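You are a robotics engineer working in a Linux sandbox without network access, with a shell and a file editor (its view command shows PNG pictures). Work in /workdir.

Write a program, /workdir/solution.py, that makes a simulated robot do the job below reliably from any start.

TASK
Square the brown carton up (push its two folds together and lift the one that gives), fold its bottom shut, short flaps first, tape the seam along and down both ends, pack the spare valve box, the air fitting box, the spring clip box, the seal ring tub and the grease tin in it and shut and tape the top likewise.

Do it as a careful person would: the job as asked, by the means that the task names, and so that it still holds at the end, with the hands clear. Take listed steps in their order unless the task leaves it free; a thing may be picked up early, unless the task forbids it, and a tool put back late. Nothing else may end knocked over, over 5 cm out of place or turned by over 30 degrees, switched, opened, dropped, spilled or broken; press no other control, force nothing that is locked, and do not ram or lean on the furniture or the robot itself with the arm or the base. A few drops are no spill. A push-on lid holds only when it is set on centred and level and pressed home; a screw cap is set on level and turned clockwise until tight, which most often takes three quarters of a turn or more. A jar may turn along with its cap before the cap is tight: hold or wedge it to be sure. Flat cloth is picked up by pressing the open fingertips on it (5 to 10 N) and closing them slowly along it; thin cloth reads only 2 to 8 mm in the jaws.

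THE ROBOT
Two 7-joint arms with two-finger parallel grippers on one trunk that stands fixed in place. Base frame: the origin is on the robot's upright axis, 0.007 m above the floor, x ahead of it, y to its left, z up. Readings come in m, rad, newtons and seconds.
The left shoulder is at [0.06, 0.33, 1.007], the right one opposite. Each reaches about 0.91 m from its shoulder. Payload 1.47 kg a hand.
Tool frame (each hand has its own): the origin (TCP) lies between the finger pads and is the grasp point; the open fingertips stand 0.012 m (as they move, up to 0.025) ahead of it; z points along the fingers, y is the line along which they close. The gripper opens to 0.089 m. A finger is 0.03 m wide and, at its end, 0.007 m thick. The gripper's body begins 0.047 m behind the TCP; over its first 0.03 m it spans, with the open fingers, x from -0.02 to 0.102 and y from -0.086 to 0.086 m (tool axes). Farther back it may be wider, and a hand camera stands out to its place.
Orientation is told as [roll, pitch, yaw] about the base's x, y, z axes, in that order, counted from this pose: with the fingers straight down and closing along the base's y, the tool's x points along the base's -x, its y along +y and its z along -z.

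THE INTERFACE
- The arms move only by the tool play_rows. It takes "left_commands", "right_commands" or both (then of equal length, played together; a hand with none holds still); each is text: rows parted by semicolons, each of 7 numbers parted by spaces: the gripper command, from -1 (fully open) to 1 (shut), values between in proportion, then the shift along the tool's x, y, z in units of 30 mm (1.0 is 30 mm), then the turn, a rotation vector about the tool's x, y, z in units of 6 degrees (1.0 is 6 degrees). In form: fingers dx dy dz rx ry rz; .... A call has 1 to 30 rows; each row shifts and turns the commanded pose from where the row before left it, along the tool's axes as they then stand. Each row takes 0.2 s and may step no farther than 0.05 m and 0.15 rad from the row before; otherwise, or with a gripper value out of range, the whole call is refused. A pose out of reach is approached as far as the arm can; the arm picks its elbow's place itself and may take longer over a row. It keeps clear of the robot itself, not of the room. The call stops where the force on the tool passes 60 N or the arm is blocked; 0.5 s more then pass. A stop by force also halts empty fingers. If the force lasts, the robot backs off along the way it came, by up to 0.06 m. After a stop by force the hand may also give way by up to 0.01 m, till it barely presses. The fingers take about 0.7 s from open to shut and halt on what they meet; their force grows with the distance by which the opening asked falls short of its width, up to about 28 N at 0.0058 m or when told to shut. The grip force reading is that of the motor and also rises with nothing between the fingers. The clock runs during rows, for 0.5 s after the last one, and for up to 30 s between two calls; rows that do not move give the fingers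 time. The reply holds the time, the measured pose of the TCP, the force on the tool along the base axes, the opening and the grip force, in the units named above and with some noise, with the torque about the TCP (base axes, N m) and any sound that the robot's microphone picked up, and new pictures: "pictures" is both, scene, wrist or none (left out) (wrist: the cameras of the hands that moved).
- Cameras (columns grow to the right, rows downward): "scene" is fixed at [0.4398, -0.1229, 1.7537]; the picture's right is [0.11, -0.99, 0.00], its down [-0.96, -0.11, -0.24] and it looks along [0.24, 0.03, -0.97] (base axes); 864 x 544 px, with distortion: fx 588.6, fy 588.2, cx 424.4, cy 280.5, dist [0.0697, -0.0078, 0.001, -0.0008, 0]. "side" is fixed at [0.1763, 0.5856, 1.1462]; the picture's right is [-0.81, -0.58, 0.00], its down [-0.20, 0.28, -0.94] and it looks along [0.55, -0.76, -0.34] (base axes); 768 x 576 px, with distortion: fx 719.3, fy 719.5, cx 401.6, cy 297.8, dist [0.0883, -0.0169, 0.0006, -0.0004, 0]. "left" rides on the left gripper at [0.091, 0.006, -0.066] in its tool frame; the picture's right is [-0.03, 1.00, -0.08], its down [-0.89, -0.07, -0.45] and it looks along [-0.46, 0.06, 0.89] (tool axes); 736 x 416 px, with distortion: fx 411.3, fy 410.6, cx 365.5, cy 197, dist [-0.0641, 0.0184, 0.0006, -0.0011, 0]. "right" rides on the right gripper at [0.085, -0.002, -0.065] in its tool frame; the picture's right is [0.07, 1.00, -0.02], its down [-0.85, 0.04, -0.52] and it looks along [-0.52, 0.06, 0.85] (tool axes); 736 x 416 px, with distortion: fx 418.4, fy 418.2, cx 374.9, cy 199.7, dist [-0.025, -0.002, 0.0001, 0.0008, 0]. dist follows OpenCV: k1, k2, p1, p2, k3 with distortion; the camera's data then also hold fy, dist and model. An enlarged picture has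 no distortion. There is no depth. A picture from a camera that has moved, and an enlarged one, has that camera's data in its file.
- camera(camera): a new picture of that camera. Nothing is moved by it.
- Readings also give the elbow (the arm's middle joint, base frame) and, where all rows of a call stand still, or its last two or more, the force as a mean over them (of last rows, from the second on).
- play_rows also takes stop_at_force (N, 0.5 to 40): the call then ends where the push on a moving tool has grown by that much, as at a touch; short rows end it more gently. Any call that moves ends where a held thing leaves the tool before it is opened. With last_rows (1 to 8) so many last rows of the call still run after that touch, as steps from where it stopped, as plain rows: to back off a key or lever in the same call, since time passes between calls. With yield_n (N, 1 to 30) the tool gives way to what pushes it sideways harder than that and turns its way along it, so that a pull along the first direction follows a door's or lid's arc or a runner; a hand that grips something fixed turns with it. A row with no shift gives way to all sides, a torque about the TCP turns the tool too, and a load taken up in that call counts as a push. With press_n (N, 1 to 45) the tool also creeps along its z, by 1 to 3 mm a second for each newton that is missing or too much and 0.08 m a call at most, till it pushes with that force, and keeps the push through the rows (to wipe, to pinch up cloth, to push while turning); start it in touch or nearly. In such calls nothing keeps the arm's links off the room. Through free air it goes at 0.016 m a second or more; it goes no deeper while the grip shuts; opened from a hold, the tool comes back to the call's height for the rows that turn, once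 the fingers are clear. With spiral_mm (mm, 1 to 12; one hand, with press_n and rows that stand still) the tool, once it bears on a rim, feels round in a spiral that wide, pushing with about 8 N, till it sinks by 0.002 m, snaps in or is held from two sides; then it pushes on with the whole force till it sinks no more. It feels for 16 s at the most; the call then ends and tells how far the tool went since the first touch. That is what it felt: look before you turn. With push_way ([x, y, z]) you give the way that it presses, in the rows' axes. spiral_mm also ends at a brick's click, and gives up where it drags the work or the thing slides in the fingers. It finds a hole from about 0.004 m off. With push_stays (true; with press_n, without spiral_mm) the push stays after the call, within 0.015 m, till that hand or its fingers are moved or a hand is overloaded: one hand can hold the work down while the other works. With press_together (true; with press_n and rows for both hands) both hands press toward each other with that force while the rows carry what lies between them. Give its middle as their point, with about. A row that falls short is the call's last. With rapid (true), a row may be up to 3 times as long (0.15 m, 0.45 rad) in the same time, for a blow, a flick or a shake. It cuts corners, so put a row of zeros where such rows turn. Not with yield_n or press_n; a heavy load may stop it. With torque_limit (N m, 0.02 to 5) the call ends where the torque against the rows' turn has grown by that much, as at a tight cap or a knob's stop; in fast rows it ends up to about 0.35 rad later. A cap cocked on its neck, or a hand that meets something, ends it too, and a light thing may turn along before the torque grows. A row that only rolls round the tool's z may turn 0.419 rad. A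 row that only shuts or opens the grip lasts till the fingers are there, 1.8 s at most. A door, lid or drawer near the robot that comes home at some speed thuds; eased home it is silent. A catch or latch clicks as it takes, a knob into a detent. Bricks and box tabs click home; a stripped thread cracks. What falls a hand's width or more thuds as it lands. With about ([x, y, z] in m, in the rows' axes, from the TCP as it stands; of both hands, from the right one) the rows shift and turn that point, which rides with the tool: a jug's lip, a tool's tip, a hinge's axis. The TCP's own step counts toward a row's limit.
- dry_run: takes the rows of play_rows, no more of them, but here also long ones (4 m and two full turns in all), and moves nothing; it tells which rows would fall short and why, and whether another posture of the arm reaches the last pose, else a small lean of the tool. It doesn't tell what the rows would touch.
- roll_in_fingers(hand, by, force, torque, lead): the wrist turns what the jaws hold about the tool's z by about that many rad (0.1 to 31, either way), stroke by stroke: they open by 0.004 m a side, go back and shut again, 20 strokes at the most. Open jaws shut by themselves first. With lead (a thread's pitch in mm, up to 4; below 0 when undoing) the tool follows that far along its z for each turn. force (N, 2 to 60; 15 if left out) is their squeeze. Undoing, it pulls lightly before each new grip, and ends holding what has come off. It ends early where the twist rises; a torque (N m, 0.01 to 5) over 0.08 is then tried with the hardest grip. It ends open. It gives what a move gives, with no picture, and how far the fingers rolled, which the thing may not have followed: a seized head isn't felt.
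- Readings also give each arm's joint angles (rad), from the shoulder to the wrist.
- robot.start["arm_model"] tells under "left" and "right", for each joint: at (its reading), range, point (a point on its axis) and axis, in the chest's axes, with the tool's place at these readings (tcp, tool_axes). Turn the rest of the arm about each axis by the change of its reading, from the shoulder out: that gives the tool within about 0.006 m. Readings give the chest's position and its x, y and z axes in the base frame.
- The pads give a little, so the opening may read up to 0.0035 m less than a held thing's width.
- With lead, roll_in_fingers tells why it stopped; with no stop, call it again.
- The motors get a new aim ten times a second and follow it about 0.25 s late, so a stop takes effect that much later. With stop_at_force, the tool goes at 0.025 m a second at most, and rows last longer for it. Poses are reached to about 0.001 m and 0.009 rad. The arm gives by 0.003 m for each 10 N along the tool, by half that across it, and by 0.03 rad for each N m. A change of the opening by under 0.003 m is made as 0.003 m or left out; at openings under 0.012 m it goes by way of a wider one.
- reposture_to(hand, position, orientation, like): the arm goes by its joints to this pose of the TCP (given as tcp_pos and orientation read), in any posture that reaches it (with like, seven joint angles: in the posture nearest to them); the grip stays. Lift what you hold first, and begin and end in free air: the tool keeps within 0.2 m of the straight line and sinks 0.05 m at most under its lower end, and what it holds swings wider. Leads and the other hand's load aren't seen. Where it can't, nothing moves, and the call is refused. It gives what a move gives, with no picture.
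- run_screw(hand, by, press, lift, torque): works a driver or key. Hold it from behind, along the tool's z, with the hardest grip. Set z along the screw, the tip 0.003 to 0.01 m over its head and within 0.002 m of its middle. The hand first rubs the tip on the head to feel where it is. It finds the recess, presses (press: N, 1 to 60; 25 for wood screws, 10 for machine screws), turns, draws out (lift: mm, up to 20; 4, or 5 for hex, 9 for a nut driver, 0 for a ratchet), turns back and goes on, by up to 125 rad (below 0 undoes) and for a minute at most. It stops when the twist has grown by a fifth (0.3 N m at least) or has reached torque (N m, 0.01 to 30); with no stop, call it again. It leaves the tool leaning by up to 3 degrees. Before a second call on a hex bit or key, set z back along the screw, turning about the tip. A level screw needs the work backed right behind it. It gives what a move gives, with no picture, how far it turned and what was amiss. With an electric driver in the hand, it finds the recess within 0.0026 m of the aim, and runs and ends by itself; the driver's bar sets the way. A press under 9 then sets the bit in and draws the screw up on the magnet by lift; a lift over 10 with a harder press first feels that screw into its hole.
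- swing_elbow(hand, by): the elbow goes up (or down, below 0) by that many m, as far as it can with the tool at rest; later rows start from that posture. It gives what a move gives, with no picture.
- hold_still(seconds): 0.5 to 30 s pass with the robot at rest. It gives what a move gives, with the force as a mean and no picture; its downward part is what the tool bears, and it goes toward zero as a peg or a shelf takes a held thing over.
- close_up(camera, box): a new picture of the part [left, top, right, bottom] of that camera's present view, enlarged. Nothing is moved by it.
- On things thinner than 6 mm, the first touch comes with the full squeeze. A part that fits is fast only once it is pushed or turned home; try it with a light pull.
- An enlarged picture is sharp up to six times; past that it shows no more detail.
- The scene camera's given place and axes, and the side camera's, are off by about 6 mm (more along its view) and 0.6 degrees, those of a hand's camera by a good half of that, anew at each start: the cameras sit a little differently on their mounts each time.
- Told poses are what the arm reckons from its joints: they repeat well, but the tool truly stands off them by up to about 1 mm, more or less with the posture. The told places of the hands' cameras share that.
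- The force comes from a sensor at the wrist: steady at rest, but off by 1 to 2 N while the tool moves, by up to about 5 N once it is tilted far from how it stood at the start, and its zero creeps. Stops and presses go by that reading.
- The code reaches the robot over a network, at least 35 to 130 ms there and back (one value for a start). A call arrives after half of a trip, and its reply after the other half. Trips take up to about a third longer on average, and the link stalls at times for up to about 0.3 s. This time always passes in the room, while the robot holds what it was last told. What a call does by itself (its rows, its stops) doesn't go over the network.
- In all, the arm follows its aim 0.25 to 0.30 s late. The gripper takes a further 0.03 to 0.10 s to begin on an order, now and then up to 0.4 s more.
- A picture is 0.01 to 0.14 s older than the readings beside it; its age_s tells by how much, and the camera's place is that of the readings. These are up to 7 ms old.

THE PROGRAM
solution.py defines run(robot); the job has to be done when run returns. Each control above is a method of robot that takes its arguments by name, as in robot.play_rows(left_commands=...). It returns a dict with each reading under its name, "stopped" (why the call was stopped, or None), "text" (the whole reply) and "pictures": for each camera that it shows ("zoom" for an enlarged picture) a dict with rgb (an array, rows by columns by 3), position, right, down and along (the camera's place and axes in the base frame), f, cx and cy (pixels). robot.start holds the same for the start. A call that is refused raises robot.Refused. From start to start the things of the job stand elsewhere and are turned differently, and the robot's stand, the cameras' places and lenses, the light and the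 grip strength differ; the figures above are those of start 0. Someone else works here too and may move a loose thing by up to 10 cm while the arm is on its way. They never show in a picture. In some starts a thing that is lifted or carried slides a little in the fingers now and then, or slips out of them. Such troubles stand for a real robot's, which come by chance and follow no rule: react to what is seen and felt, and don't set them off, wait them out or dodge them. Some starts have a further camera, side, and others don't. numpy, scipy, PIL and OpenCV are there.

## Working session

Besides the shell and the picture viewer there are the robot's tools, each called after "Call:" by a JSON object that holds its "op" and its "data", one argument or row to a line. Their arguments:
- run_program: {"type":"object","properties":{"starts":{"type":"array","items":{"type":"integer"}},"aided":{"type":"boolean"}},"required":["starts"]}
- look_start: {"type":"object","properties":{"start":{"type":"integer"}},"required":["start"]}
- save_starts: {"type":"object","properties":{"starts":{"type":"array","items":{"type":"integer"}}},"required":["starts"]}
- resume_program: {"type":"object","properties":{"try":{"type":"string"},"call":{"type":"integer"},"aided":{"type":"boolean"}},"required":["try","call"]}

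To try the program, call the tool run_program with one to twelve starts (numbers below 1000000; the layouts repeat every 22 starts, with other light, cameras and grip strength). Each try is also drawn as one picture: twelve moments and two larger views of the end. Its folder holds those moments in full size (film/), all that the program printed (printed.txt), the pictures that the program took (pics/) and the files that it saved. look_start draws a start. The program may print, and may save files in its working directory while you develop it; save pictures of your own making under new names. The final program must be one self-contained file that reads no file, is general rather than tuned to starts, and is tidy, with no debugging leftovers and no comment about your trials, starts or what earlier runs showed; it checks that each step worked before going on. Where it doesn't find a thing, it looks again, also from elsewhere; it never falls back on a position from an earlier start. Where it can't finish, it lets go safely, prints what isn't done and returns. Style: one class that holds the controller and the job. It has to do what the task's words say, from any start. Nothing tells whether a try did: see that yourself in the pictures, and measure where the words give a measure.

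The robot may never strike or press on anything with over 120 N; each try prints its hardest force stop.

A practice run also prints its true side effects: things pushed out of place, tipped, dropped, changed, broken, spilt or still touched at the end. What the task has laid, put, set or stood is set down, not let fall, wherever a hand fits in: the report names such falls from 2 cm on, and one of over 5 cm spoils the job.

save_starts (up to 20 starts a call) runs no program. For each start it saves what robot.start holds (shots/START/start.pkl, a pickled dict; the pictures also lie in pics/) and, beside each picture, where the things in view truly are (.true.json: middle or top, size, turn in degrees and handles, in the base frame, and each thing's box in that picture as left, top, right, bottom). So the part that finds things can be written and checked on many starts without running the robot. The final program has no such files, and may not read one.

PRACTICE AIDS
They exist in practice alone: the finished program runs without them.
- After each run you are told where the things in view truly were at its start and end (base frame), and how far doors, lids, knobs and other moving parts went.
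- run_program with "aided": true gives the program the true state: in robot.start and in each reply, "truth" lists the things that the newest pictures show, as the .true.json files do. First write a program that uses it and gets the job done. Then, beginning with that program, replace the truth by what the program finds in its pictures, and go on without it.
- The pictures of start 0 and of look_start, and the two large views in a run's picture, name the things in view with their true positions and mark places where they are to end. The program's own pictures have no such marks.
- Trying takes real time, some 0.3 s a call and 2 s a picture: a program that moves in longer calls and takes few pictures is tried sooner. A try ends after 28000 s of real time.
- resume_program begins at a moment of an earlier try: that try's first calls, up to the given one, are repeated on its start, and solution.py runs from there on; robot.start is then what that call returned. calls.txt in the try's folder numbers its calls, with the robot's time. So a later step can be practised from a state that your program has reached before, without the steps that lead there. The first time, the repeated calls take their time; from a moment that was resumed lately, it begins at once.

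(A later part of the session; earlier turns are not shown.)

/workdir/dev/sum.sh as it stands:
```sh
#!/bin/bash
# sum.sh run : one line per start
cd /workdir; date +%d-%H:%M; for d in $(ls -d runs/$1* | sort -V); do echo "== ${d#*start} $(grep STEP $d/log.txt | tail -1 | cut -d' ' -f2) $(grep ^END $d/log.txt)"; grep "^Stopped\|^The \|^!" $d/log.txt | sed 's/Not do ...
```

Call:
{"op": "run_program", "data": {
  "starts": [321,322,323,324,325,326,327,328,329,330,331,332]
}}

```text
start 321: the program ran to its end; ended at 1030 s after 556 calls; force stops 0; side effects: none; picture: runs/084_start321/film.png
truly, at the start (base frame, m): brown carton middle [0.645, -0.269, 0.762], turned -89.0 degrees; spare valve box middle [0.644, -0.073, 0.779], turned -14.0 degrees; brown carton inside top [0.6, -0.27, 0.849], turned -89.0 degrees; air fitting box middle [0.718, 0.164, 0.777], turned -171.0 degrees; spring clip box middle [0.594, 0.036, 0.775], turned -144.0 degrees; seal ring tub middle [0.539, -0.107, 0.781], turned -43.0 degrees; grease tin middle [0.712, 0.035, 0.777], turned 114.0 degrees; brown carton back bottom flap middle [0.555, -0.441, 0.772], turned to 0.0 degrees (shut 90.0, open 0.0); brown carton front bottom flap middle [0.551, -0.271, 0.762], turned to 0.0 degrees (shut 90.0, open 0.0); brown carton right bottom flap middle [0.56, -0.476, 0.765], turned to -0.0 degrees (shut 90.0, open 0.0); brown carton left bottom flap middle [0.554, -0.236, 0.769], turned to 0.0 degrees (shut 90.0, open 0.0); brown carton back wall middle [0.649, -0.439, 0.772], turned to 178.0 degrees (shut 90.0, open 0.0); brown carton right wall middle [0.65, -0.474, 0.765], turned to 2.0 degrees (shut 90.0, open 0.0); brown carton left wall middle [0.644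, -0.234, 0.769], turned to 2.0 degrees (shut 90.0, open 0.0); brown carton back top flap middle [0.743, -0.436, 0.772], turned to 0.0 degrees (shut 90.0, open 0.0); brown carton right top flap middle [0.74, -0.472, 0.765], turned to -0.0 degrees (shut 90.0, open 0.0)
truly, at the end (base frame, m): brown carton middle [0.673, -0.012, 0.813], turned -28.0 degrees; spare valve box middle [0.55, -0.116, 0.786], turned -28.0 degrees; spring clip box middle [0.644, -0.162, 0.782], turned 155.0 degrees; grease tin middle [0.578, -0.029, 0.784], turned 70.0 degrees
truly, parts that move: brown carton back bottom flap turns from 90 (shut) to 0 (open) degrees: 0 at the start, 0 to 90.3 on the way, 90 at the end; brown carton front bottom flap turns from 90 (shut) to 0 (open) degrees: 0 at the start, 0 to 90.3 on the way, 90 at the end; brown carton right bottom flap turns from 90 (shut) to 0 (open) degrees: -0 at the start, -0 to 95.9 on the way, 89.7 at the end; brown carton left bottom flap turns from 90 (shut) to 0 (open) degrees: 0 at the start, 0 to 97.7 on the way, 89.7 at the end; brown carton back wall turns from 90 (shut) to 0 (open) degrees: 178 at the start, 45 to 178 on the way, 89.2 at the end; brown carton right wall turns from 90 (shut) to 0 (open) degrees: 2 at the start, 2 to 135 on the way, 90.8 at the end; brown carton left wall turns from 90 (shut) to 0 (open) degrees: 2 at the start, 2 to 109.6 on the way, 90.8 at the end; brown carton back top flap turns from 90 (shut) to 0 (open) degrees: 0 at the start, -0.5 to 90.3 on the way, 90.2 at the end

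start 322: the program ran to its end; ended at 1014 s after 554 calls; force stops 0; side effects: none; picture: runs/084_start322/film.png
truly, at the start (base frame, m): brown carton middle [0.617, -0.271, 0.76], turned -94.0 degrees; spare valve box middle [0.827, -0.103, 0.776], turned -111.0 degrees; brown carton inside top [0.572, -0.267, 0.846], turned -94.0 degrees; air fitting box middle [0.658, -0.043, 0.774], turned -81.0 degrees; spring clip box middle [0.836, 0.005, 0.772], turned -39.0 degrees; seal ring tub middle [0.527, -0.009, 0.779], turned 26.0 degrees; grease tin middle [0.591, 0.156, 0.773], turned 148.0 degrees; brown carton left bottom flap middle [0.53, -0.229, 0.767], turned to 0.0 degrees (shut 90.0, open 0.0); brown carton front bottom flap middle [0.523, -0.264, 0.76], turned to 0.0 degrees (shut 90.0, open 0.0); brown carton back bottom flap middle [0.51, -0.433, 0.769], turned to 0.0 degrees (shut 90.0, open 0.0); brown carton right bottom flap middle [0.511, -0.468, 0.763], turned to -0.0 degrees (shut 90.0, open 0.0); brown carton left wall middle [0.62, -0.236, 0.767], turned to 2.0 degrees (shut 90.0, open 0.0); brown carton back wall middle [0.604, -0.44, 0.769], turned to 178.0 degrees (shut 90.0, open 0.0); brown carton right wall middle [0.601, -0.476, 0.763], turned to 2.0 degrees (shut 90.0, open 0.0)
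truly, at the end (base frame, m): brown carton middle [0.661, -0.022, 0.81], turned -30.0 degrees; grease tin middle [0.564, -0.033, 0.78], turned 98.0 degrees
truly, parts that move: brown carton left bottom flap turns from 90 (shut) to 0 (open) degrees: 0 at the start, -0.4 to 98.1 on the way, 89.7 at the end; brown carton front bottom flap turns from 90 (shut) to 0 (open) degrees: 0 at the start, -0.1 to 90.3 on the way, 90 at the end; brown carton back bottom flap turns from 90 (shut) to 0 (open) degrees: 0 at the start, 0 to 90.3 on the way, 90 at the end; brown carton right bottom flap turns from 90 (shut) to 0 (open) degrees: -0 at the start, -0 to 96.3 on the way, 89.7 at the end; brown carton left wall turns from 90 (shut) to 0 (open) degrees: 2 at the start, 2 to 108.7 on the way, 90.4 at the end; brown carton back wall turns from 90 (shut) to 0 (open) degrees: 178 at the start, 45 to 178 on the way, 89.6 at the end; brown carton right wall turns from 90 (shut) to 0 (open) degrees: 2 at the start, 2 to 135 on the way, 90.4 at the end; brown carton right top flap turns from 90 (shut) to 0 (open) degrees: -0 at the start, -0 to 96.5 on the way, 90 at the end

start 323: the program ran to its end; ended at 892 s after 475 calls; force stops 0; side effects: none; picture: runs/084_start323/film.png
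truly, at the start (base frame, m): brown carton middle [0.695, -0.15, 0.766], turned -95.0 degrees; spare valve box middle [0.619, 0.266, 0.783], turned -74.0 degrees; brown carton inside top [0.65, -0.146, 0.852], turned -95.0 degrees; air fitting box middle [0.541, 0.183, 0.781], turned 19.0 degrees; spring clip box middle [0.651, 0.119, 0.779], turned -48.0 degrees; seal ring tub middle [0.549, 0.089, 0.784], turned 90.0 degrees; grease tin middle [0.818, 0.246, 0.78], turned 179.0 degrees; brown carton left bottom flap middle [0.608, -0.107, 0.773], turned to 0.0 degrees (shut 90.0, open 0.0); brown carton front bottom flap middle [0.601, -0.142, 0.766], turned to -0.0 degrees (shut 90.0, open 0.0); brown carton back bottom flap middle [0.587, -0.311, 0.775], turned to 0.0 degrees (shut 90.0, open 0.0); brown carton right bottom flap middle [0.588, -0.346, 0.769], turned to -0.0 degrees (shut 90.0, open 0.0); brown carton left wall middle [0.698, -0.115, 0.773], turned to 2.0 degrees (shut 90.0, open 0.0)
truly, at the end (base frame, m): brown carton middle [0.689, 0.017, 0.816], turned -29.0 degrees; spare valve box middle [0.564, -0.084, 0.79], turned -29.0 degrees; brown carton inside top [0.648, -0.06, 0.772], turned -29.0 degrees; air fitting box middle [0.71, -0.062, 0.788], turned 10.0 degrees; spring clip box middle [0.657, -0.132, 0.786], turned -25.0 degrees; seal ring tub middle [0.633, -0.048, 0.789], turned 130.0 degrees; grease tin middle [0.594, -0.003, 0.788], turned 118.0 degrees
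truly, parts that move: brown carton left bottom flap turns from 90 (shut) to 0 (open) degrees: 0 at the start, 0 to 97.8 on the way, 89.7 at the end; brown carton front bottom flap turns from 90 (shut) to 0 (open) degrees: -0 at the start, -0.2 to 90.3 on the way, 90 at the end; brown carton back bottom flap turns from 90 (shut) to 0 (open) degrees: 0 at the start, 0 to 90.3 on the way, 90 at the end; brown carton right bottom flap turns from 90 (shut) to 0 (open) degrees: -0 at the start, -0.1 to 96.3 on the way, 89.7 at the end; brown carton left wall turns from 90 (shut) to 0 (open) degrees: 2 at the start, 2 to 103.6 on the way, 90.2 at the end; brown carton right wall turns from 90 (shut) to 0 (open) degrees: 2 at the start, 2 to 135 on the way, 90.2 at the end; brown carton back wall turns from 90 (shut) to 0 (open) degrees: 178 at the start, 45 to 178 on the way, 89.8 at the end; brown carton right top flap turns from 90 (shut) to 0 (open) degrees: -0 at the start, -0 to 97.6 on the way, 90 at the end

start 324: the program ran to its end; ended at 1018 s after 560 calls; force stops 0; side effects: none; picture: runs/084_start324/film.png
truly, at the start (base frame, m): brown carton middle [0.65, -0.215, 0.768], turned -99.0 degrees; spare valve box middle [0.695, -0.022, 0.784], turned -60.0 degrees; brown carton inside top [0.606, -0.208, 0.855], turned -99.0 degrees; air fitting box middle [0.644, 0.098, 0.782], turned -106.0 degrees; spring clip box middle [0.57, -0.013, 0.781], turned -172.0 degrees; seal ring tub middle [0.802, -0.025, 0.787], turned -97.0 degrees; grease tin middle [0.829, 0.146, 0.784], turned -102.0 degrees; brown carton back bottom flap middle [0.53, -0.368, 0.778], turned to 0.0 degrees (shut 90.0, open 0.0); brown carton right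 bottom flap middle [0.528, -0.403, 0.771], turned to -0.0 degrees (shut 90.0, open 0.0); brown carton back wall middle [0.622, -0.383, 0.778], turned to 178.0 degrees (shut 90.0, open 0.0); brown carton front bottom flap middle [0.558, -0.2, 0.768], turned to 0.0 degrees (shut 90.0, open 0.0); brown carton left bottom flap middle [0.567, -0.166, 0.775], turned to 0.0 degrees (shut 90.0, open 0.0); brown carton left wall middle [0.656, -0.181, 0.775], turned to 2.0 degrees (shut 90.0, open 0.0); brown carton back top flap middle [0.715, -0.398, 0.778], turned to 0.0 degrees (shut 90.0, open 0.0); brown carton front top flap middle [0.743, -0.231, 0.768], turned to 0.0 degrees (shut 90.0, open 0.0); brown carton left top flap middle [0.745, -0.195, 0.775], turned to 0.0 degrees (shut 90.0, open 0.0)
truly, at the end (base frame, m): brown carton middle [0.685, 0.015, 0.819], turned -30.0 degrees; air fitting box middle [0.706, -0.065, 0.79], turned 8.0 degrees; grease tin middle [0.594, -0.001, 0.791], turned -159.0 degrees
truly, parts that move: brown carton back bottom flap turns from 90 (shut) to 0 (open) degrees: 0 at the start, 0 to 90.3 on the way, 90 at the end; brown carton right bottom flap turns from 90 (shut) to 0 (open) degrees: -0 at the start, -0 to 97.5 on the way, 89.7 at the end; brown carton back wall turns from 90 (shut) to 0 (open) degrees: 178 at the start, 45 to 178 on the way, 90.5 at the end; brown carton front bottom flap turns from 90 (shut) to 0 (open) degrees: 0 at the start, 0 to 90.3 on the way, 90 at the end; brown carton left bottom flap turns from 90 (shut) to 0 (open) degrees: 0 at the start, 0 to 98.5 on the way, 89.7 at the end; brown carton left wall turns from 90 (shut) to 0 (open) degrees: 2 at the start, 2 to 135 on the way, 89.5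 at the end; brown carton back top flap turns from 90 (shut) to 0 (open) degrees: 0 at the start, 0 to 90.3 on the way, 90.2 at the end; brown carton front top flap turns from 90 (shut) to 0 (open) degrees: 0 at the start, -0.7 to 90.3 on the way, 90.3 at the end

start 325: the program ran to its end; ended at 935 s after 493 calls; force stops 0; side effects: none; picture: runs/084_start325/film.png
truly, at the start (base frame, m): brown carton middle [0.634, -0.149, 0.754], turned -82.0 degrees; spare valve box middle [0.877, 0.168, 0.771], turned 166.0 degrees; brown carton inside top [0.59, -0.155, 0.841], turned -82.0 degrees; air fitting box middle [0.695, 0.201, 0.769], turned 160.0 degrees; spring clip box middle [0.766, 0.058, 0.767], turned -122.0 degrees; seal ring tub middle [0.581, 0.172, 0.773], turned -144.0 degrees; grease tin middle [0.591, 0.04, 0.768], turned 158.0 degrees; brown carton left bottom flap middle [0.54, -0.127, 0.761], turned to 0.0 degrees (shut 90.0, open 0.0); brown carton front bottom flap middle [0.541, -0.162, 0.754], turned to 0.0 degrees (shut 90.0, open 0.0); brown carton back bottom flap middle [0.564, -0.33, 0.764], turned to 0.0 degrees (shut 90.0, open 0.0); brown carton left wall middle [0.629, -0.114, 0.761], turned to 2.0 degrees (shut 90.0, open 0.0); brown carton right bottom flap middle [0.572, -0.364, 0.757], turned to -0.0 degrees (shut 90.0, open 0.0)
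truly, at the end (base frame, m): brown carton middle [0.716, 0.023, 0.804], turned -33.0 degrees; spare valve box middle [0.587, -0.071, 0.778], turned 147.0 degrees; brown carton inside top [0.669, -0.05, 0.76], turned -33.0 degrees; air fitting box middle [0.73, -0.06, 0.776], turned -174.0 degrees; spring clip box middle [0.675, -0.126, 0.774], turned 150.0 degrees; seal ring tub middle [0.655, -0.04, 0.778], turned -119.0 degrees; grease tin middle [0.621, 0.013, 0.775], turned 114.0 degrees
truly, parts that move: brown carton left bottom flap turns from 90 (shut) to 0 (open) degrees: 0 at the start, 0 to 98.5 on the way, 89.7 at the end; brown carton front bottom flap turns from 90 (shut) to 0 (open) degrees: 0 at the start, 0 to 90.3 on the way, 90 at the end; brown carton back bottom flap turns from 90 (shut) to 0 (open) degrees: 0 at the start, 0 to 90.3 on the way, 90 at the end; brown carton left wall turns from 90 (shut) to 0 (open) degrees: 2 at the start, 2 to 135 on the way, 90.3 at the end; brown carton right bottom flap turns from 90 (shut) to 0 (open) degrees: -0 at the start, -0 to 97.1 on the way, 89.7 at the end; brown carton right wall turns from 90 (shut) to 0 (open) degrees: 2 at the start, 2 to 93.4 on the way, 90.3 at the end; brown carton back wall turns from 90 (shut) to 0 (open) degrees: 178 at the start, 45 to 178 on the way, 89.7 at the end; brown carton right top flap turns from 90 (shut) to 0 (open) degrees: -0 at the start, -0 to 97.1 on the way, 90 at the end

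start 326: the program ran to its end; ended at 981 s after 519 calls; force stops 0; side effects: none; picture: runs/084_start326/film.png
truly, at the start (base frame, m): spare valve box middle [0.539, 0.107, 0.786], turned -127.0 degrees; brown carton inside top [0.609, -0.177, 0.855], turned -106.0 degrees; air fitting box middle [0.623, 0.179, 0.784], turned -42.0 degrees; spring clip box middle [0.688, 0.011, 0.782], turned -163.0 degrees; seal ring tub middle [0.759, 0.164, 0.787], turned 33.0 degrees; grease tin middle [0.661, 0.091, 0.782], turned -179.0 degrees; brown carton back bottom flap middle [0.514, -0.326, 0.778], turned to 0.0 degrees (shut 90.0, open 0.0); brown carton front bottom flap middle [0.562, -0.163, 0.768], turned to 0.0 degrees (shut 90.0, open 0.0); brown carton left bottom flap middle [0.575, -0.13, 0.775], turned to 0.0 degrees (shut 90.0, open 0.0); brown carton right bottom flap middle [0.508, -0.361, 0.771], turned to -0.0 degrees (shut 90.0, open 0.0); brown carton back wall middle [0.604, -0.353, 0.778], turned to 178.0 degrees (shut 90.0, open 0.0)
truly, at the end (base frame, m): brown carton middle [0.667, -0.021, 0.819], turned -29.0 degrees; spare valve box middle [0.542, -0.121, 0.793], turned 151.0 degrees; air fitting box middle [0.685, -0.101, 0.791], turned 10.0 degrees; grease tin middle [0.571, -0.036, 0.789], turned 142.0 degrees
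truly, parts that move: brown carton back bottom flap turns from 90 (shut) to 0 (open) degrees: 0 at the start, 0 to 90.3 on the way, 90 at the end; brown carton front bottom flap turns from 90 (shut) to 0 (open) degrees: 0 at the start, -0.1 to 90.3 on the way, 90 at the end; brown carton left bottom flap turns from 90 (shut) to 0 (open) degrees: 0 at the start, 0 to 99 on the way, 89.7 at the end; brown carton right bottom flap turns from 90 (shut) to 0 (open) degrees: -0 at the start, -0 to 96.6 on the way, 89.7 at the end; brown carton back wall turns from 90 (shut) to 0 (open) degrees: 178 at the start, 45 to 178 on the way, 89.4 at the end; brown carton right wall turns from 90 (shut) to 0 (open) degrees: 2 at the start, 2 to 135 on the way, 90.6 at the end; brown carton right top flap turns from 90 (shut) to 0 (open) degrees: -0 at the start, -0 to 96.4 on the way, 90 at the end; brown carton back top flap turns from 90 (shut) to 0 (open) degrees: 0 at the start, -0.2 to 90.3 on the way, 90.2 at the end

start 327: the program ran to its end; ended at 932 s after 493 calls; force stops 0; side effects: none; picture: runs/084_start327/film.png
truly, at the start (base frame, m): brown carton middle [0.682, -0.193, 0.764], turned -80.0 degrees; spare valve box middle [0.714, 0.118, 0.78], turned 176.0 degrees; brown carton inside top [0.639, -0.201, 0.851], turned -80.0 degrees; air fitting box middle [0.825, 0.074, 0.778], turned -5.0 degrees; spring clip box middle [0.603, 0.19, 0.776], turned 164.0 degrees; seal ring tub middle [0.546, 0.092, 0.783], turned -87.0 degrees; grease tin middle [0.714, 0.199, 0.777], turned 174.0 degrees; brown carton left bottom flap middle [0.588, -0.175, 0.771], turned to 0.0 degrees (shut 90.0, open 0.0); brown carton front bottom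 flap middle [0.59, -0.21, 0.764], turned to 0.0 degrees (shut 90.0, open 0.0); brown carton left wall middle [0.676, -0.158, 0.771], turned to 2.0 degrees (shut 90.0, open 0.0); brown carton back bottom flap middle [0.621, -0.377, 0.774], turned to 0.0 degrees (shut 90.0, open 0.0); brown carton right bottom flap middle [0.631, -0.411, 0.767], turned to -0.0 degrees (shut 90.0, open 0.0); brown carton back wall middle [0.713, -0.36, 0.774], turned to 178.0 degrees (shut 90.0, open 0.0); brown carton left top flap middle [0.765, -0.142, 0.771], turned to 0.0 degrees (shut 90.0, open 0.0); brown carton front top flap middle [0.775, -0.176, 0.764], turned to 0.0 degrees (shut 90.0, open 0.0); brown carton back top flap middle [0.805, -0.343, 0.774], turned to 0.0 degrees (shut 90.0, open 0.0)
truly, at the end (base frame, m): brown carton middle [0.682, 0.021, 0.814], turned -29.0 degrees; air fitting box middle [0.704, -0.059, 0.785], turned 10.0 degrees; seal ring tub middle [0.627, -0.045, 0.788], turned -52.0 degrees; grease tin middle [0.588, 0.006, 0.784], turned 41.0 degrees
truly, parts that move: brown carton left bottom flap turns from 90 (shut) to 0 (open) degrees: 0 at the start, 0 to 97.7 on the way, 89.7 at the end; brown carton front bottom flap turns from 90 (shut) to 0 (open) degrees: 0 at the start, -0.1 to 90.3 on the way, 90 at the end; brown carton left wall turns from 90 (shut) to 0 (open) degrees: 2 at the start, 2 to 134.2 on the way, 89.7 at the end; brown carton back bottom flap turns from 90 (shut) to 0 (open) degrees: 0 at the start, 0 to 90.3 on the way, 90 at the end; brown carton right bottom flap turns from 90 (shut) to 0 (open) degrees: -0 at the start, -0 to 96.3 on the way, 89.7 at the end; brown carton back wall turns from 90 (shut) to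 0 (open) degrees: 178 at the start, 45.8 to 178 on the way, 90.3 at the end; brown carton left top flap turns from 90 (shut) to 0 (open) degrees: 0 at the start, 0 to 97.4 on the way, 90 at the end; brown carton front top flap turns from 90 (shut) to 0 (open) degrees: 0 at the start, -1 to 90.3 on the way, 90.3 at the end

start 328: the program ran to its end; ended at 897 s after 482 calls; force stops 0; side effects: none; picture: runs/084_start328/film.png
truly, at the start (base frame, m): brown carton middle [0.661, -0.097, 0.752], turned -77.0 degrees; spare valve box middle [0.495, 0.186, 0.768], turned 83.0 degrees; brown carton inside top [0.618, -0.107, 0.839], turned -77.0 degrees; air fitting box middle [0.606, 0.253, 0.766], turned 95.0 degrees; spring clip box middle [0.829, 0.031, 0.764], turned -156.0 degrees; seal ring tub middle [0.801, 0.139, 0.771], turned 74.0 degrees; grease tin middle [0.59, 0.105, 0.767], turned 146.0 degrees; brown carton left bottom flap middle [0.565, -0.083, 0.759], turned to 0.0 degrees (shut 90.0, open 0.0); brown carton front bottom flap middle [0.57, -0.118, 0.752], turned to -0.0 degrees (shut 90.0, open 0.0); brown carton back bottom flap middle [0.609, -0.283, 0.762], turned to 0.0 degrees (shut 90.0, open 0.0); brown carton left wall middle [0.653, -0.062, 0.759], turned to 2.0 degrees (shut 90.0, open 0.0)
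truly, at the end (base frame, m): brown carton middle [0.662, -0.012, 0.802], turned -29.0 degrees; spare valve box middle [0.536, -0.114, 0.775], turned 151.0 degrees; brown carton inside top [0.62, -0.088, 0.758], turned -29.0 degrees; air fitting box middle [0.681, -0.092, 0.773], turned -170.0 degrees; spring clip box middle [0.632, -0.163, 0.771], turned 154.0 degrees; seal ring tub middle [0.605, -0.076, 0.776], turned 99.0 degrees; grease tin middle [0.569, -0.029, 0.774], turned 100.0 degrees
truly, parts that move: brown carton left bottom flap turns from 90 (shut) to 0 (open) degrees: 0 at the start, 0 to 98.9 on the way, 89.7 at the end; brown carton front bottom flap turns from 90 (shut) to 0 (open) degrees: -0 at the start, -2.1 to 90.3 on the way, 90 at the end; brown carton back bottom flap turns from 90 (shut) to 0 (open) degrees: 0 at the start, 0 to 90.3 on the way, 90 at the end; brown carton left wall turns from 90 (shut) to 0 (open) degrees: 2 at the start, 2 to 135 on the way, 90.4 at the end; brown carton right bottom flap turns from 90 (shut) to 0 (open) degrees: -0 at the start, -0.2 to 97.1 on the way, 89.7 at the end; brown carton right wall turns from 90 (shut) to 0 (open) degrees: 2 at the start, 2 to 92.3 on the way, 90.4 at the end; brown carton back wall turns from 90 (shut) to 0 (open) degrees: 178 at the start, 45 to 178 on the way, 89.6 at the end; brown carton right top flap turns from 90 (shut) to 0 (open) degrees: -0 at the start, -0 to 96.6 on the way, 90 at the end

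start 329: the program ran to its end; ended at 943 s after 514 calls; force stops 0; side effects: sp gun on the floor; picture: runs/084_start329/film.png
truly, at the start (base frame, m): brown carton middle [0.648, -0.148, 0.768], turned -73.0 degrees; spare valve box middle [0.602, 0.223, 0.784], turned -33.0 degrees; brown carton inside top [0.606, -0.161, 0.855], turned -73.0 degrees; air fitting box middle [0.606, 0.088, 0.782], turned -83.0 degrees; spring clip box middle [0.729, 0.058, 0.78], turned 135.0 degrees; seal ring tub middle [0.723, 0.229, 0.787], turned 143.0 degrees; grease tin middle [0.773, 0.165, 0.783], turned -178.0 degrees; brown carton left bottom flap middle [0.552, -0.141, 0.775], turned to 0.0 degrees (shut 90.0, open 0.0); brown carton front bottom flap middle [0.559, -0.175, 0.768], turned to 0.0 degrees (shut 90.0, open 0.0); brown carton left wall middle [0.638, -0.115, 0.775], turned to 2.0 degrees (shut 90.0, open 0.0); brown carton back bottom flap middle [0.607, -0.338, 0.778], turned to 0.0 degrees (shut 90.0, open 0.0); brown carton right bottom flap middle [0.621, -0.371, 0.771], turned to -0.0 degrees (shut 90.0, open 0.0); brown carton left top flap middle [0.725, -0.089, 0.775], turned to 0.0 degrees (shut 90.0, open 0.0); brown carton back wall middle [0.697, -0.311, 0.778], turned to 178.0 degrees (shut 90.0, open 0.0); brown carton front top flap middle [0.738, -0.122, 0.768], turned to 0.0 degrees (shut 90.0, open 0.0); brown carton right wall middle [0.707, -0.345, 0.771], turned to 2.0 degrees (shut 90.0, open 0.0)
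truly, at the end (base frame, m): brown carton middle [0.667, -0.012, 0.819], turned -30.0 degrees; air fitting box middle [0.684, -0.094, 0.789], turned 8.0 degrees; seal ring tub middle [0.61, -0.076, 0.793], turned 149.0 degrees; grease tin middle [0.573, -0.029, 0.791], turned 123.0 degrees
truly, parts that move: brown carton left bottom flap turns from 90 (shut) to 0 (open) degrees: 0 at the start, 0 to 99.3 on the way, 89.7 at the end; brown carton front bottom flap turns from 90 (shut) to 0 (open) degrees: 0 at the start, 0 to 90.3 on the way, 90 at the end; brown carton left wall turns from 90 (shut) to 0 (open) degrees: 2 at the start, 2 to 104.3 on the way, 89.7 at the end; brown carton back bottom flap turns from 90 (shut) to 0 (open) degrees: 0 at the start, 0 to 90.3 on the way, 90 at the end; brown carton right bottom flap turns from 90 (shut) to 0 (open) degrees: -0 at the start, -0 to 98.4 on the way, 89.7 at the end; brown carton left top flap turns from 90 (shut) to 0 (open) degrees: 0 at the start, 0 to 100.5 on the way, 87.6 at the end; brown carton back wall turns from 90 (shut) to 0 (open) degrees: 178 at the start, 45 to 178 on the way, 90.3 at the end; brown carton front top flap turns from 90 (shut) to 0 (open) degrees: 0 at the start, -1.4 to 90.3 on the way, 52.3 at the end

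start 330: the program ran to its end; ended at 907 s after 478 calls; force stops 0; side effects: none; picture: runs/084_start330/film.png
truly, at the start (base frame, m): brown carton middle [0.663, -0.14, 0.755], turned -93.0 degrees; spare valve box middle [0.867, 0.066, 0.772], turned 9.0 degrees; brown carton inside top [0.618, -0.138, 0.841], turned -93.0 degrees; air fitting box middle [0.684, 0.23, 0.77], turned -161.0 degrees; spring clip box middle [0.73, 0.094, 0.768], turned 33.0 degrees; seal ring tub middle [0.617, 0.053, 0.773], turned -44.0 degrees; grease tin middle [0.535, 0.214, 0.769], turned -116.0 degrees; brown carton back bottom flap middle [0.56, -0.305, 0.764], turned to 0.0 degrees (shut 90.0, open 0.0); brown carton back wall middle [0.654, -0.31, 0.764], turned to 178.0 degrees (shut 90.0, open 0.0); brown carton back top flap middle [0.747, -0.315, 0.764], turned to 0.0 degrees (shut 90.0, open 0.0); brown carton front bottom flap middle [0.569, -0.135, 0.755], turned to 0.0 degrees (shut 90.0, open 0.0); brown carton left bottom flap middle [0.575, -0.1, 0.761], turned to 0.0 degrees (shut 90.0, open 0.0); brown carton left wall middle [0.664, -0.105, 0.761], turned to 2.0 degrees (shut 90.0, open 0.0); brown carton front top flap middle [0.756, -0.145, 0.755], turned to 0.0 degrees (shut 90.0, open 0.0); brown carton left top flap middle [0.754, -0.11, 0.761], turned to 0.0 degrees (shut 90.0, open 0.0); red tape gun middle [0.744, -0.55, 0.782], turned -21.0 degrees
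truly, at the end (base frame, m): brown carton middle [0.663, -0.022, 0.805], turned -29.0 degrees; spare valve box middle [0.537, -0.122, 0.779], turned -30.0 degrees; air fitting box middle [0.684, -0.101, 0.777], turned -170.0 degrees; spring clip box middle [0.633, -0.171, 0.775], turned -26.0 degrees; seal ring tub middle [0.607, -0.084, 0.779], turned -8.0 degrees; grease tin middle [0.567, -0.038, 0.776], turned -171.0 degrees
truly, parts that move: brown carton back bottom flap turns from 90 (shut) to 0 (open) degrees: 0 at the start, 0 to 90.3 on the way, 90 at the end; brown carton back wall turns from 90 (shut) to 0 (open) degrees: 178 at the start, 45 to 178 on the way, 89.4 at the end; brown carton back top flap turns from 90 (shut) to 0 (open) degrees: 0 at the start, -0.3 to 90.3 on the way, 90.2 at the end; brown carton front bottom flap turns from 90 (shut) to 0 (open) degrees: 0 at the start, -0.2 to 90.3 on the way, 90 at the end; brown carton left bottom flap turns from 90 (shut) to 0 (open) degrees: 0 at the start, 0 to 97.8 on the way, 89.7 at the end; brown carton left wall turns from 90 (shut) to 0 (open) degrees: 2 at the start, 2 to 135 on the way, 90.6 at the end; brown carton front top flap turns from 90 (shut) to 0 (open) degrees: 0 at the start, -0.8 to 90.3 on the way, 90.3 at the end; brown carton left top flap turns from 90 (shut) to 0 (open) degrees: 0 at the start, -0.6 to 97.7 on the way, 90 at the end

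start 331: the program ran to its end; ended at 966 s after 558 calls; force stops 0; side effects: none; picture: runs/084_start331/film.png
truly, at the start (base frame, m): brown carton middle [0.677, -0.207, 0.77], turned -86.0 degrees; spare valve box middle [0.874, 0.18, 0.786], turned -32.0 degrees; brown carton inside top [0.632, -0.21, 0.857], turned -86.0 degrees; air fitting box middle [0.596, 0.119, 0.784], turned 115.0 degrees; spring clip box middle [0.73, 0.128, 0.783], turned -167.0 degrees; seal ring tub middle [0.687, 0.294, 0.789], turned 78.0 degrees; grease tin middle [0.593, 0.012, 0.785], turned 86.0 degrees; brown carton left bottom flap middle [0.585, -0.178, 0.777], turned to 0.0 degrees (shut 90.0, open 0.0); brown carton front bottom flap middle [0.583, -0.213, 0.77], turned to -0.0 degrees (shut 90.0, open 0.0); brown carton back bottom flap middle [0.595, -0.382, 0.78], turned to 0.0 degrees (shut 90.0, open 0.0); brown carton left wall middle [0.674, -0.172, 0.777], turned to 2.0 degrees (shut 90.0, open 0.0); brown carton right bottom flap middle [0.601, -0.417, 0.773], turned to -0.0 degrees (shut 90.0, open 0.0); brown carton back wall middle [0.688, -0.376, 0.78], turned to 178.0 degrees (shut 90.0, open 0.0); brown carton left top flap middle [0.764, -0.165, 0.777], turned to 0.0 degrees (shut 90.0, open 0.0); brown carton front top flap middle [0.77, -0.2, 0.77], turned to -0.0 degrees (shut 90.0, open 0.0)
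truly, at the end (base frame, m): brown carton middle [0.709, 0.019, 0.821], turned -33.0 degrees; air fitting box middle [0.726, -0.059, 0.791], turned -174.0 degrees; seal ring tub middle [0.647, -0.04, 0.795], turned 64.0 degrees; grease tin middle [0.614, 0.01, 0.792], turned 45.0 degrees
truly, parts that move: brown carton left bottom flap turns from 90 (shut) to 0 (open) degrees: 0 at the start, 0 to 99.6 on the way, 89.7 at the end; brown carton front bottom flap turns from 90 (shut) to 0 (open) degrees: -0 at the start, -0.1 to 90.3 on the way, 90 at the end; brown carton back bottom flap turns from 90 (shut) to 0 (open) degrees: 0 at the start, 0 to 90.3 on the way, 90 at the end; brown carton left wall turns from 90 (shut) to 0 (open) degrees: 2 at the start, 2 to 135 on the way, 89.6 at the end; brown carton right bottom flap turns from 90 (shut) to 0 (open) degrees: -0 at the start, -0 to 97.4 on the way, 89.7 at the end; brown carton back wall turns from 90 (shut) to 0 (open) degrees: 178 at the start, 45 to 178 on the way, 90.4 at the end; brown carton left top flap turns from 90 (shut) to 0 (open) degrees: 0 at the start, -0.2 to 99.1 on the way, 87.7 at the end; brown carton front top flap turns from 90 (shut) to 0 (open) degrees: -0 at the start, -1.4 to 90.3 on the way, 52.2 at the end

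start 332: the program ran to its end; ended at 1008 s after 549 calls; force stops 0; side effects: none; picture: runs/084_start332/film.png
truly, at the start (base frame, m): brown carton middle [0.66, -0.237, 0.765], turned -94.0 degrees; spare valve box middle [0.551, 0.01, 0.783], turned -131.0 degrees; brown carton inside top [0.615, -0.234, 0.852], turned -94.0 degrees; air fitting box middle [0.663, -0.015, 0.781], turned -88.0 degrees; spring clip box middle [0.615, 0.2, 0.779], turned 6.0 degrees; seal ring tub middle [0.836, -0.066, 0.783], turned -170.0 degrees; grease tin middle [0.792, 0.031, 0.78], turned 94.0 degrees; brown carton back bottom flap middle [0.555, -0.4, 0.775], turned to 0.0 degrees (shut 90.0, open 0.0); brown carton front bottom flap middle [0.566, -0.23, 0.765], turned to -0.0 degrees (shut 90.0, open 0.0); brown carton right bottom flap middle [0.556, -0.435, 0.768], turned to -0.0 degrees (shut 90.0, open 0.0); brown carton left bottom flap middle [0.573, -0.196, 0.772], turned to 0.0 degrees (shut 90.0, open 0.0); brown carton back wall middle [0.648, -0.406, 0.775], turned to 178.0 degrees (shut 90.0, open 0.0); brown carton right wall middle [0.646, -0.442, 0.768], turned to 2.0 degrees (shut 90.0, open 0.0); brown carton left wall middle [0.662, -0.202, 0.772], turned to 2.0 degrees (shut 90.0, open 0.0); brown carton back top flap middle [0.742, -0.413, 0.775], turned to 0.0 degrees (shut 90.0, open 0.0); brown carton right top flap middle [0.736, -0.448, 0.768], turned to -0.0 degrees (shut 90.0, open 0.0)
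truly, at the end (base frame, m): brown carton middle [0.658, -0.021, 0.816], turned -30.0 degrees
truly, parts that move: brown carton back bottom flap turns from 90 (shut) to 0 (open) degrees: 0 at the start, 0 to 90.3 on the way, 90 at the end; brown carton front bottom flap turns from 90 (shut) to 0 (open) degrees: -0 at the start, -0.1 to 90.3 on the way, 90 at the end; brown carton right bottom flap turns from 90 (shut) to 0 (open) degrees: -0 at the start, -0 to 96.2 on the way, 89.7 at the end; brown carton left bottom flap turns from 90 (shut) to 0 (open) degrees: 0 at the start, 0 to 96.9 on the way, 89.7 at the end; brown carton back wall turns from 90 (shut) to 0 (open) degrees: 178 at the start, 45.3 to 178 on the way, 89.6 at the end; brown carton right wall turns from 90 (shut) to 0 (open) degrees: 2 at the start, 2 to 134.7 on the way, 90.4 at the end; brown carton left wall turns from 90 (shut) to 0 (open) degrees: 2 at the start, 2 to 109 on the way, 90.4 at the end; brown carton back top flap turns from 90 (shut) to 0 (open) degrees: 0 at the start, 0 to 90.3 on the way, 90.2 at the end
```

```bash
cd /workdir; dev/sum.sh 084 | cut -c1-200; grep -A14 "STEP 8" runs/084_start329/log.txt | cut -c1-200;  grep -A30 "STEP 8" runs/084_start331/log.txt | cut -c1-200
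```

```text
05-10:05
== 321 9 END 556 t 1029
! 221 what the right hand held has slipped out travel:549<lay_strip:1756<tape_seam:1806
== 322 9 END 554 t 1014
! 70 what the left hand held has slipped out park:1229<put_aside:1131<rearrange:1104
! 382 an item was not felt between the fingers grip:1208<pick:1190<pack_item:1839
== 323 9 END 475 t 892
== 324 9 END 560 t 1018
! 218 what the right hand held has slipped out take_gun:1587<tape_seam:1805
! 237 the tape gun sits askew in the fingers measure_gun_in_hand:1623<lay_strip:1757<tape_seam:1806
! 422 what the left hand held has slipped out put_in:1874<pack_item:1840<pack:1826
== 325 9 END 493 t 935
== 326 9 END 519 t 981
! 80 the fingers do not get round the spring clip box pick:1189<put_aside:1130<rearrange:1104
! 322 what the left hand held has slipped out pick:1191<pack_item:1839<pack:1826
== 327 9 END 493 t 931
! 351 an item was not felt between the fingers grip:1208<pick:1190<pack_item:1839
== 328 9 END 482 t 896
== 329 8 
! 347 what the left hand held has slipped out pick:1191<pack_item:1839<pack:1826
! 437 what the right hand held has slipped out take_gun:1587<tape_seam:1805
! 454 the tape gun was not found look_for_gun:941<take_gun:1573<tape_seam:1805
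! 468 the tape gun was not found look_for_gun:941<take_gun:1573<tape_seam:1805
! 482 the tape gun was not found look_for_gun:941<take_gun:1573<tape_seam:1805
! 496 the tape gun was not found look_for_gun:941<take_gun:1573<tape_seam:1805
! 510 the tape gun was not found look_for_gun:941<take_gun:1573<tape_seam:1805
Stopped: the tape gun was not found. 
== 330 9 END 478 t 907
! 54 an item was not felt between the fingers grip:1208<pick:1190<put_aside:1130
== 331 8 
! 447 what the right hand held has slipped out travel:549<lay_strip:1756<tape_seam:1806
! 468 something is in the fingers' way drag:591<drag_gun:1649<fetch_gun:1670
! 489 something is in the fingers' way drag:591<drag_gun:1649<fetch_gun:1670
! 510 something is in the fingers' way drag:591<drag_gun:1649<fetch_gun:1670
! 531 something is in the fingers' way drag:591<drag_gun:1649<fetch_gun:1670
! 552 something is in the fingers' way drag:591<drag_gun:1649<fetch_gun:1670
Stopped: something is in the fingers' way. 
== 332 9 END 549 t 1008
! 343 the fingers do not get round the spare valve box pick:1189<pack_item:1839<pack:1826
STEP 8 tape_seam call 424 t 828
  427 carton 0.3 moved [0.4 -1.0] -0.0 share 0.85
  429 gun ('[751 -495]', -6, 1)
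  431 gun ('[750 -495]', -5, 1)
  435 inhand [-0.5 -0.3 1.0 0.0]
! 437 what the right hand held has slipped out take_gun:1587<tape_seam:1805
  444 carton 0.3 moved [0.1 0.2] -0.0 share 0.85
  446 gun None
  448 gun None
  450 gun None
  452 gun None
  454 gun None
  454 gun None
  454 gun None
  454 gun None
STEP 8 tape_seam call 433 t 790
  436 carton 0.3 moved [1.7 -1.4] -0.3 share 0.85
  438 gun ('[824 -548]', 17, 1)
  440 gun ('[823 -549]', 17, 1)
  444 inhand [-1.8 -0.8 2.4 1.1]
! 447 what the right hand held has slipped out travel:549<lay_strip:1756<tape_seam:1806
  454 carton 0.3 moved [0.8 0.1] -0.1 share 0.84
  456 gun None
  458 gun None
  460 gun None
  462 gun None
  464 gun None
! 468 something is in the fingers' way drag:591<drag_gun:1649<fetch_gun:1670
  475 carton 0.4 moved [-0.2 0.0] -0.0 share 0.84
  477 gun None
  479 gun None
  481 gun None
  483 gun None
  485 gun None
! 489 something is in the fingers' way drag:591<drag_gun:1649<fetch_gun:1670
  496 carton 0.4 moved [0.0 -0.0] -0.1 share 0.83
  498 gun None
  500 gun None
  502 gun None
  504 gun None
  506 gun None
! 510 something is in the fingers' way drag:591<drag_gun:1649<fetch_gun:1670
  517 carton 0.4 moved [0.2 -0.1] 0.1 share 0.84
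  519 gun None
  521 gun None
  523 gun None
```

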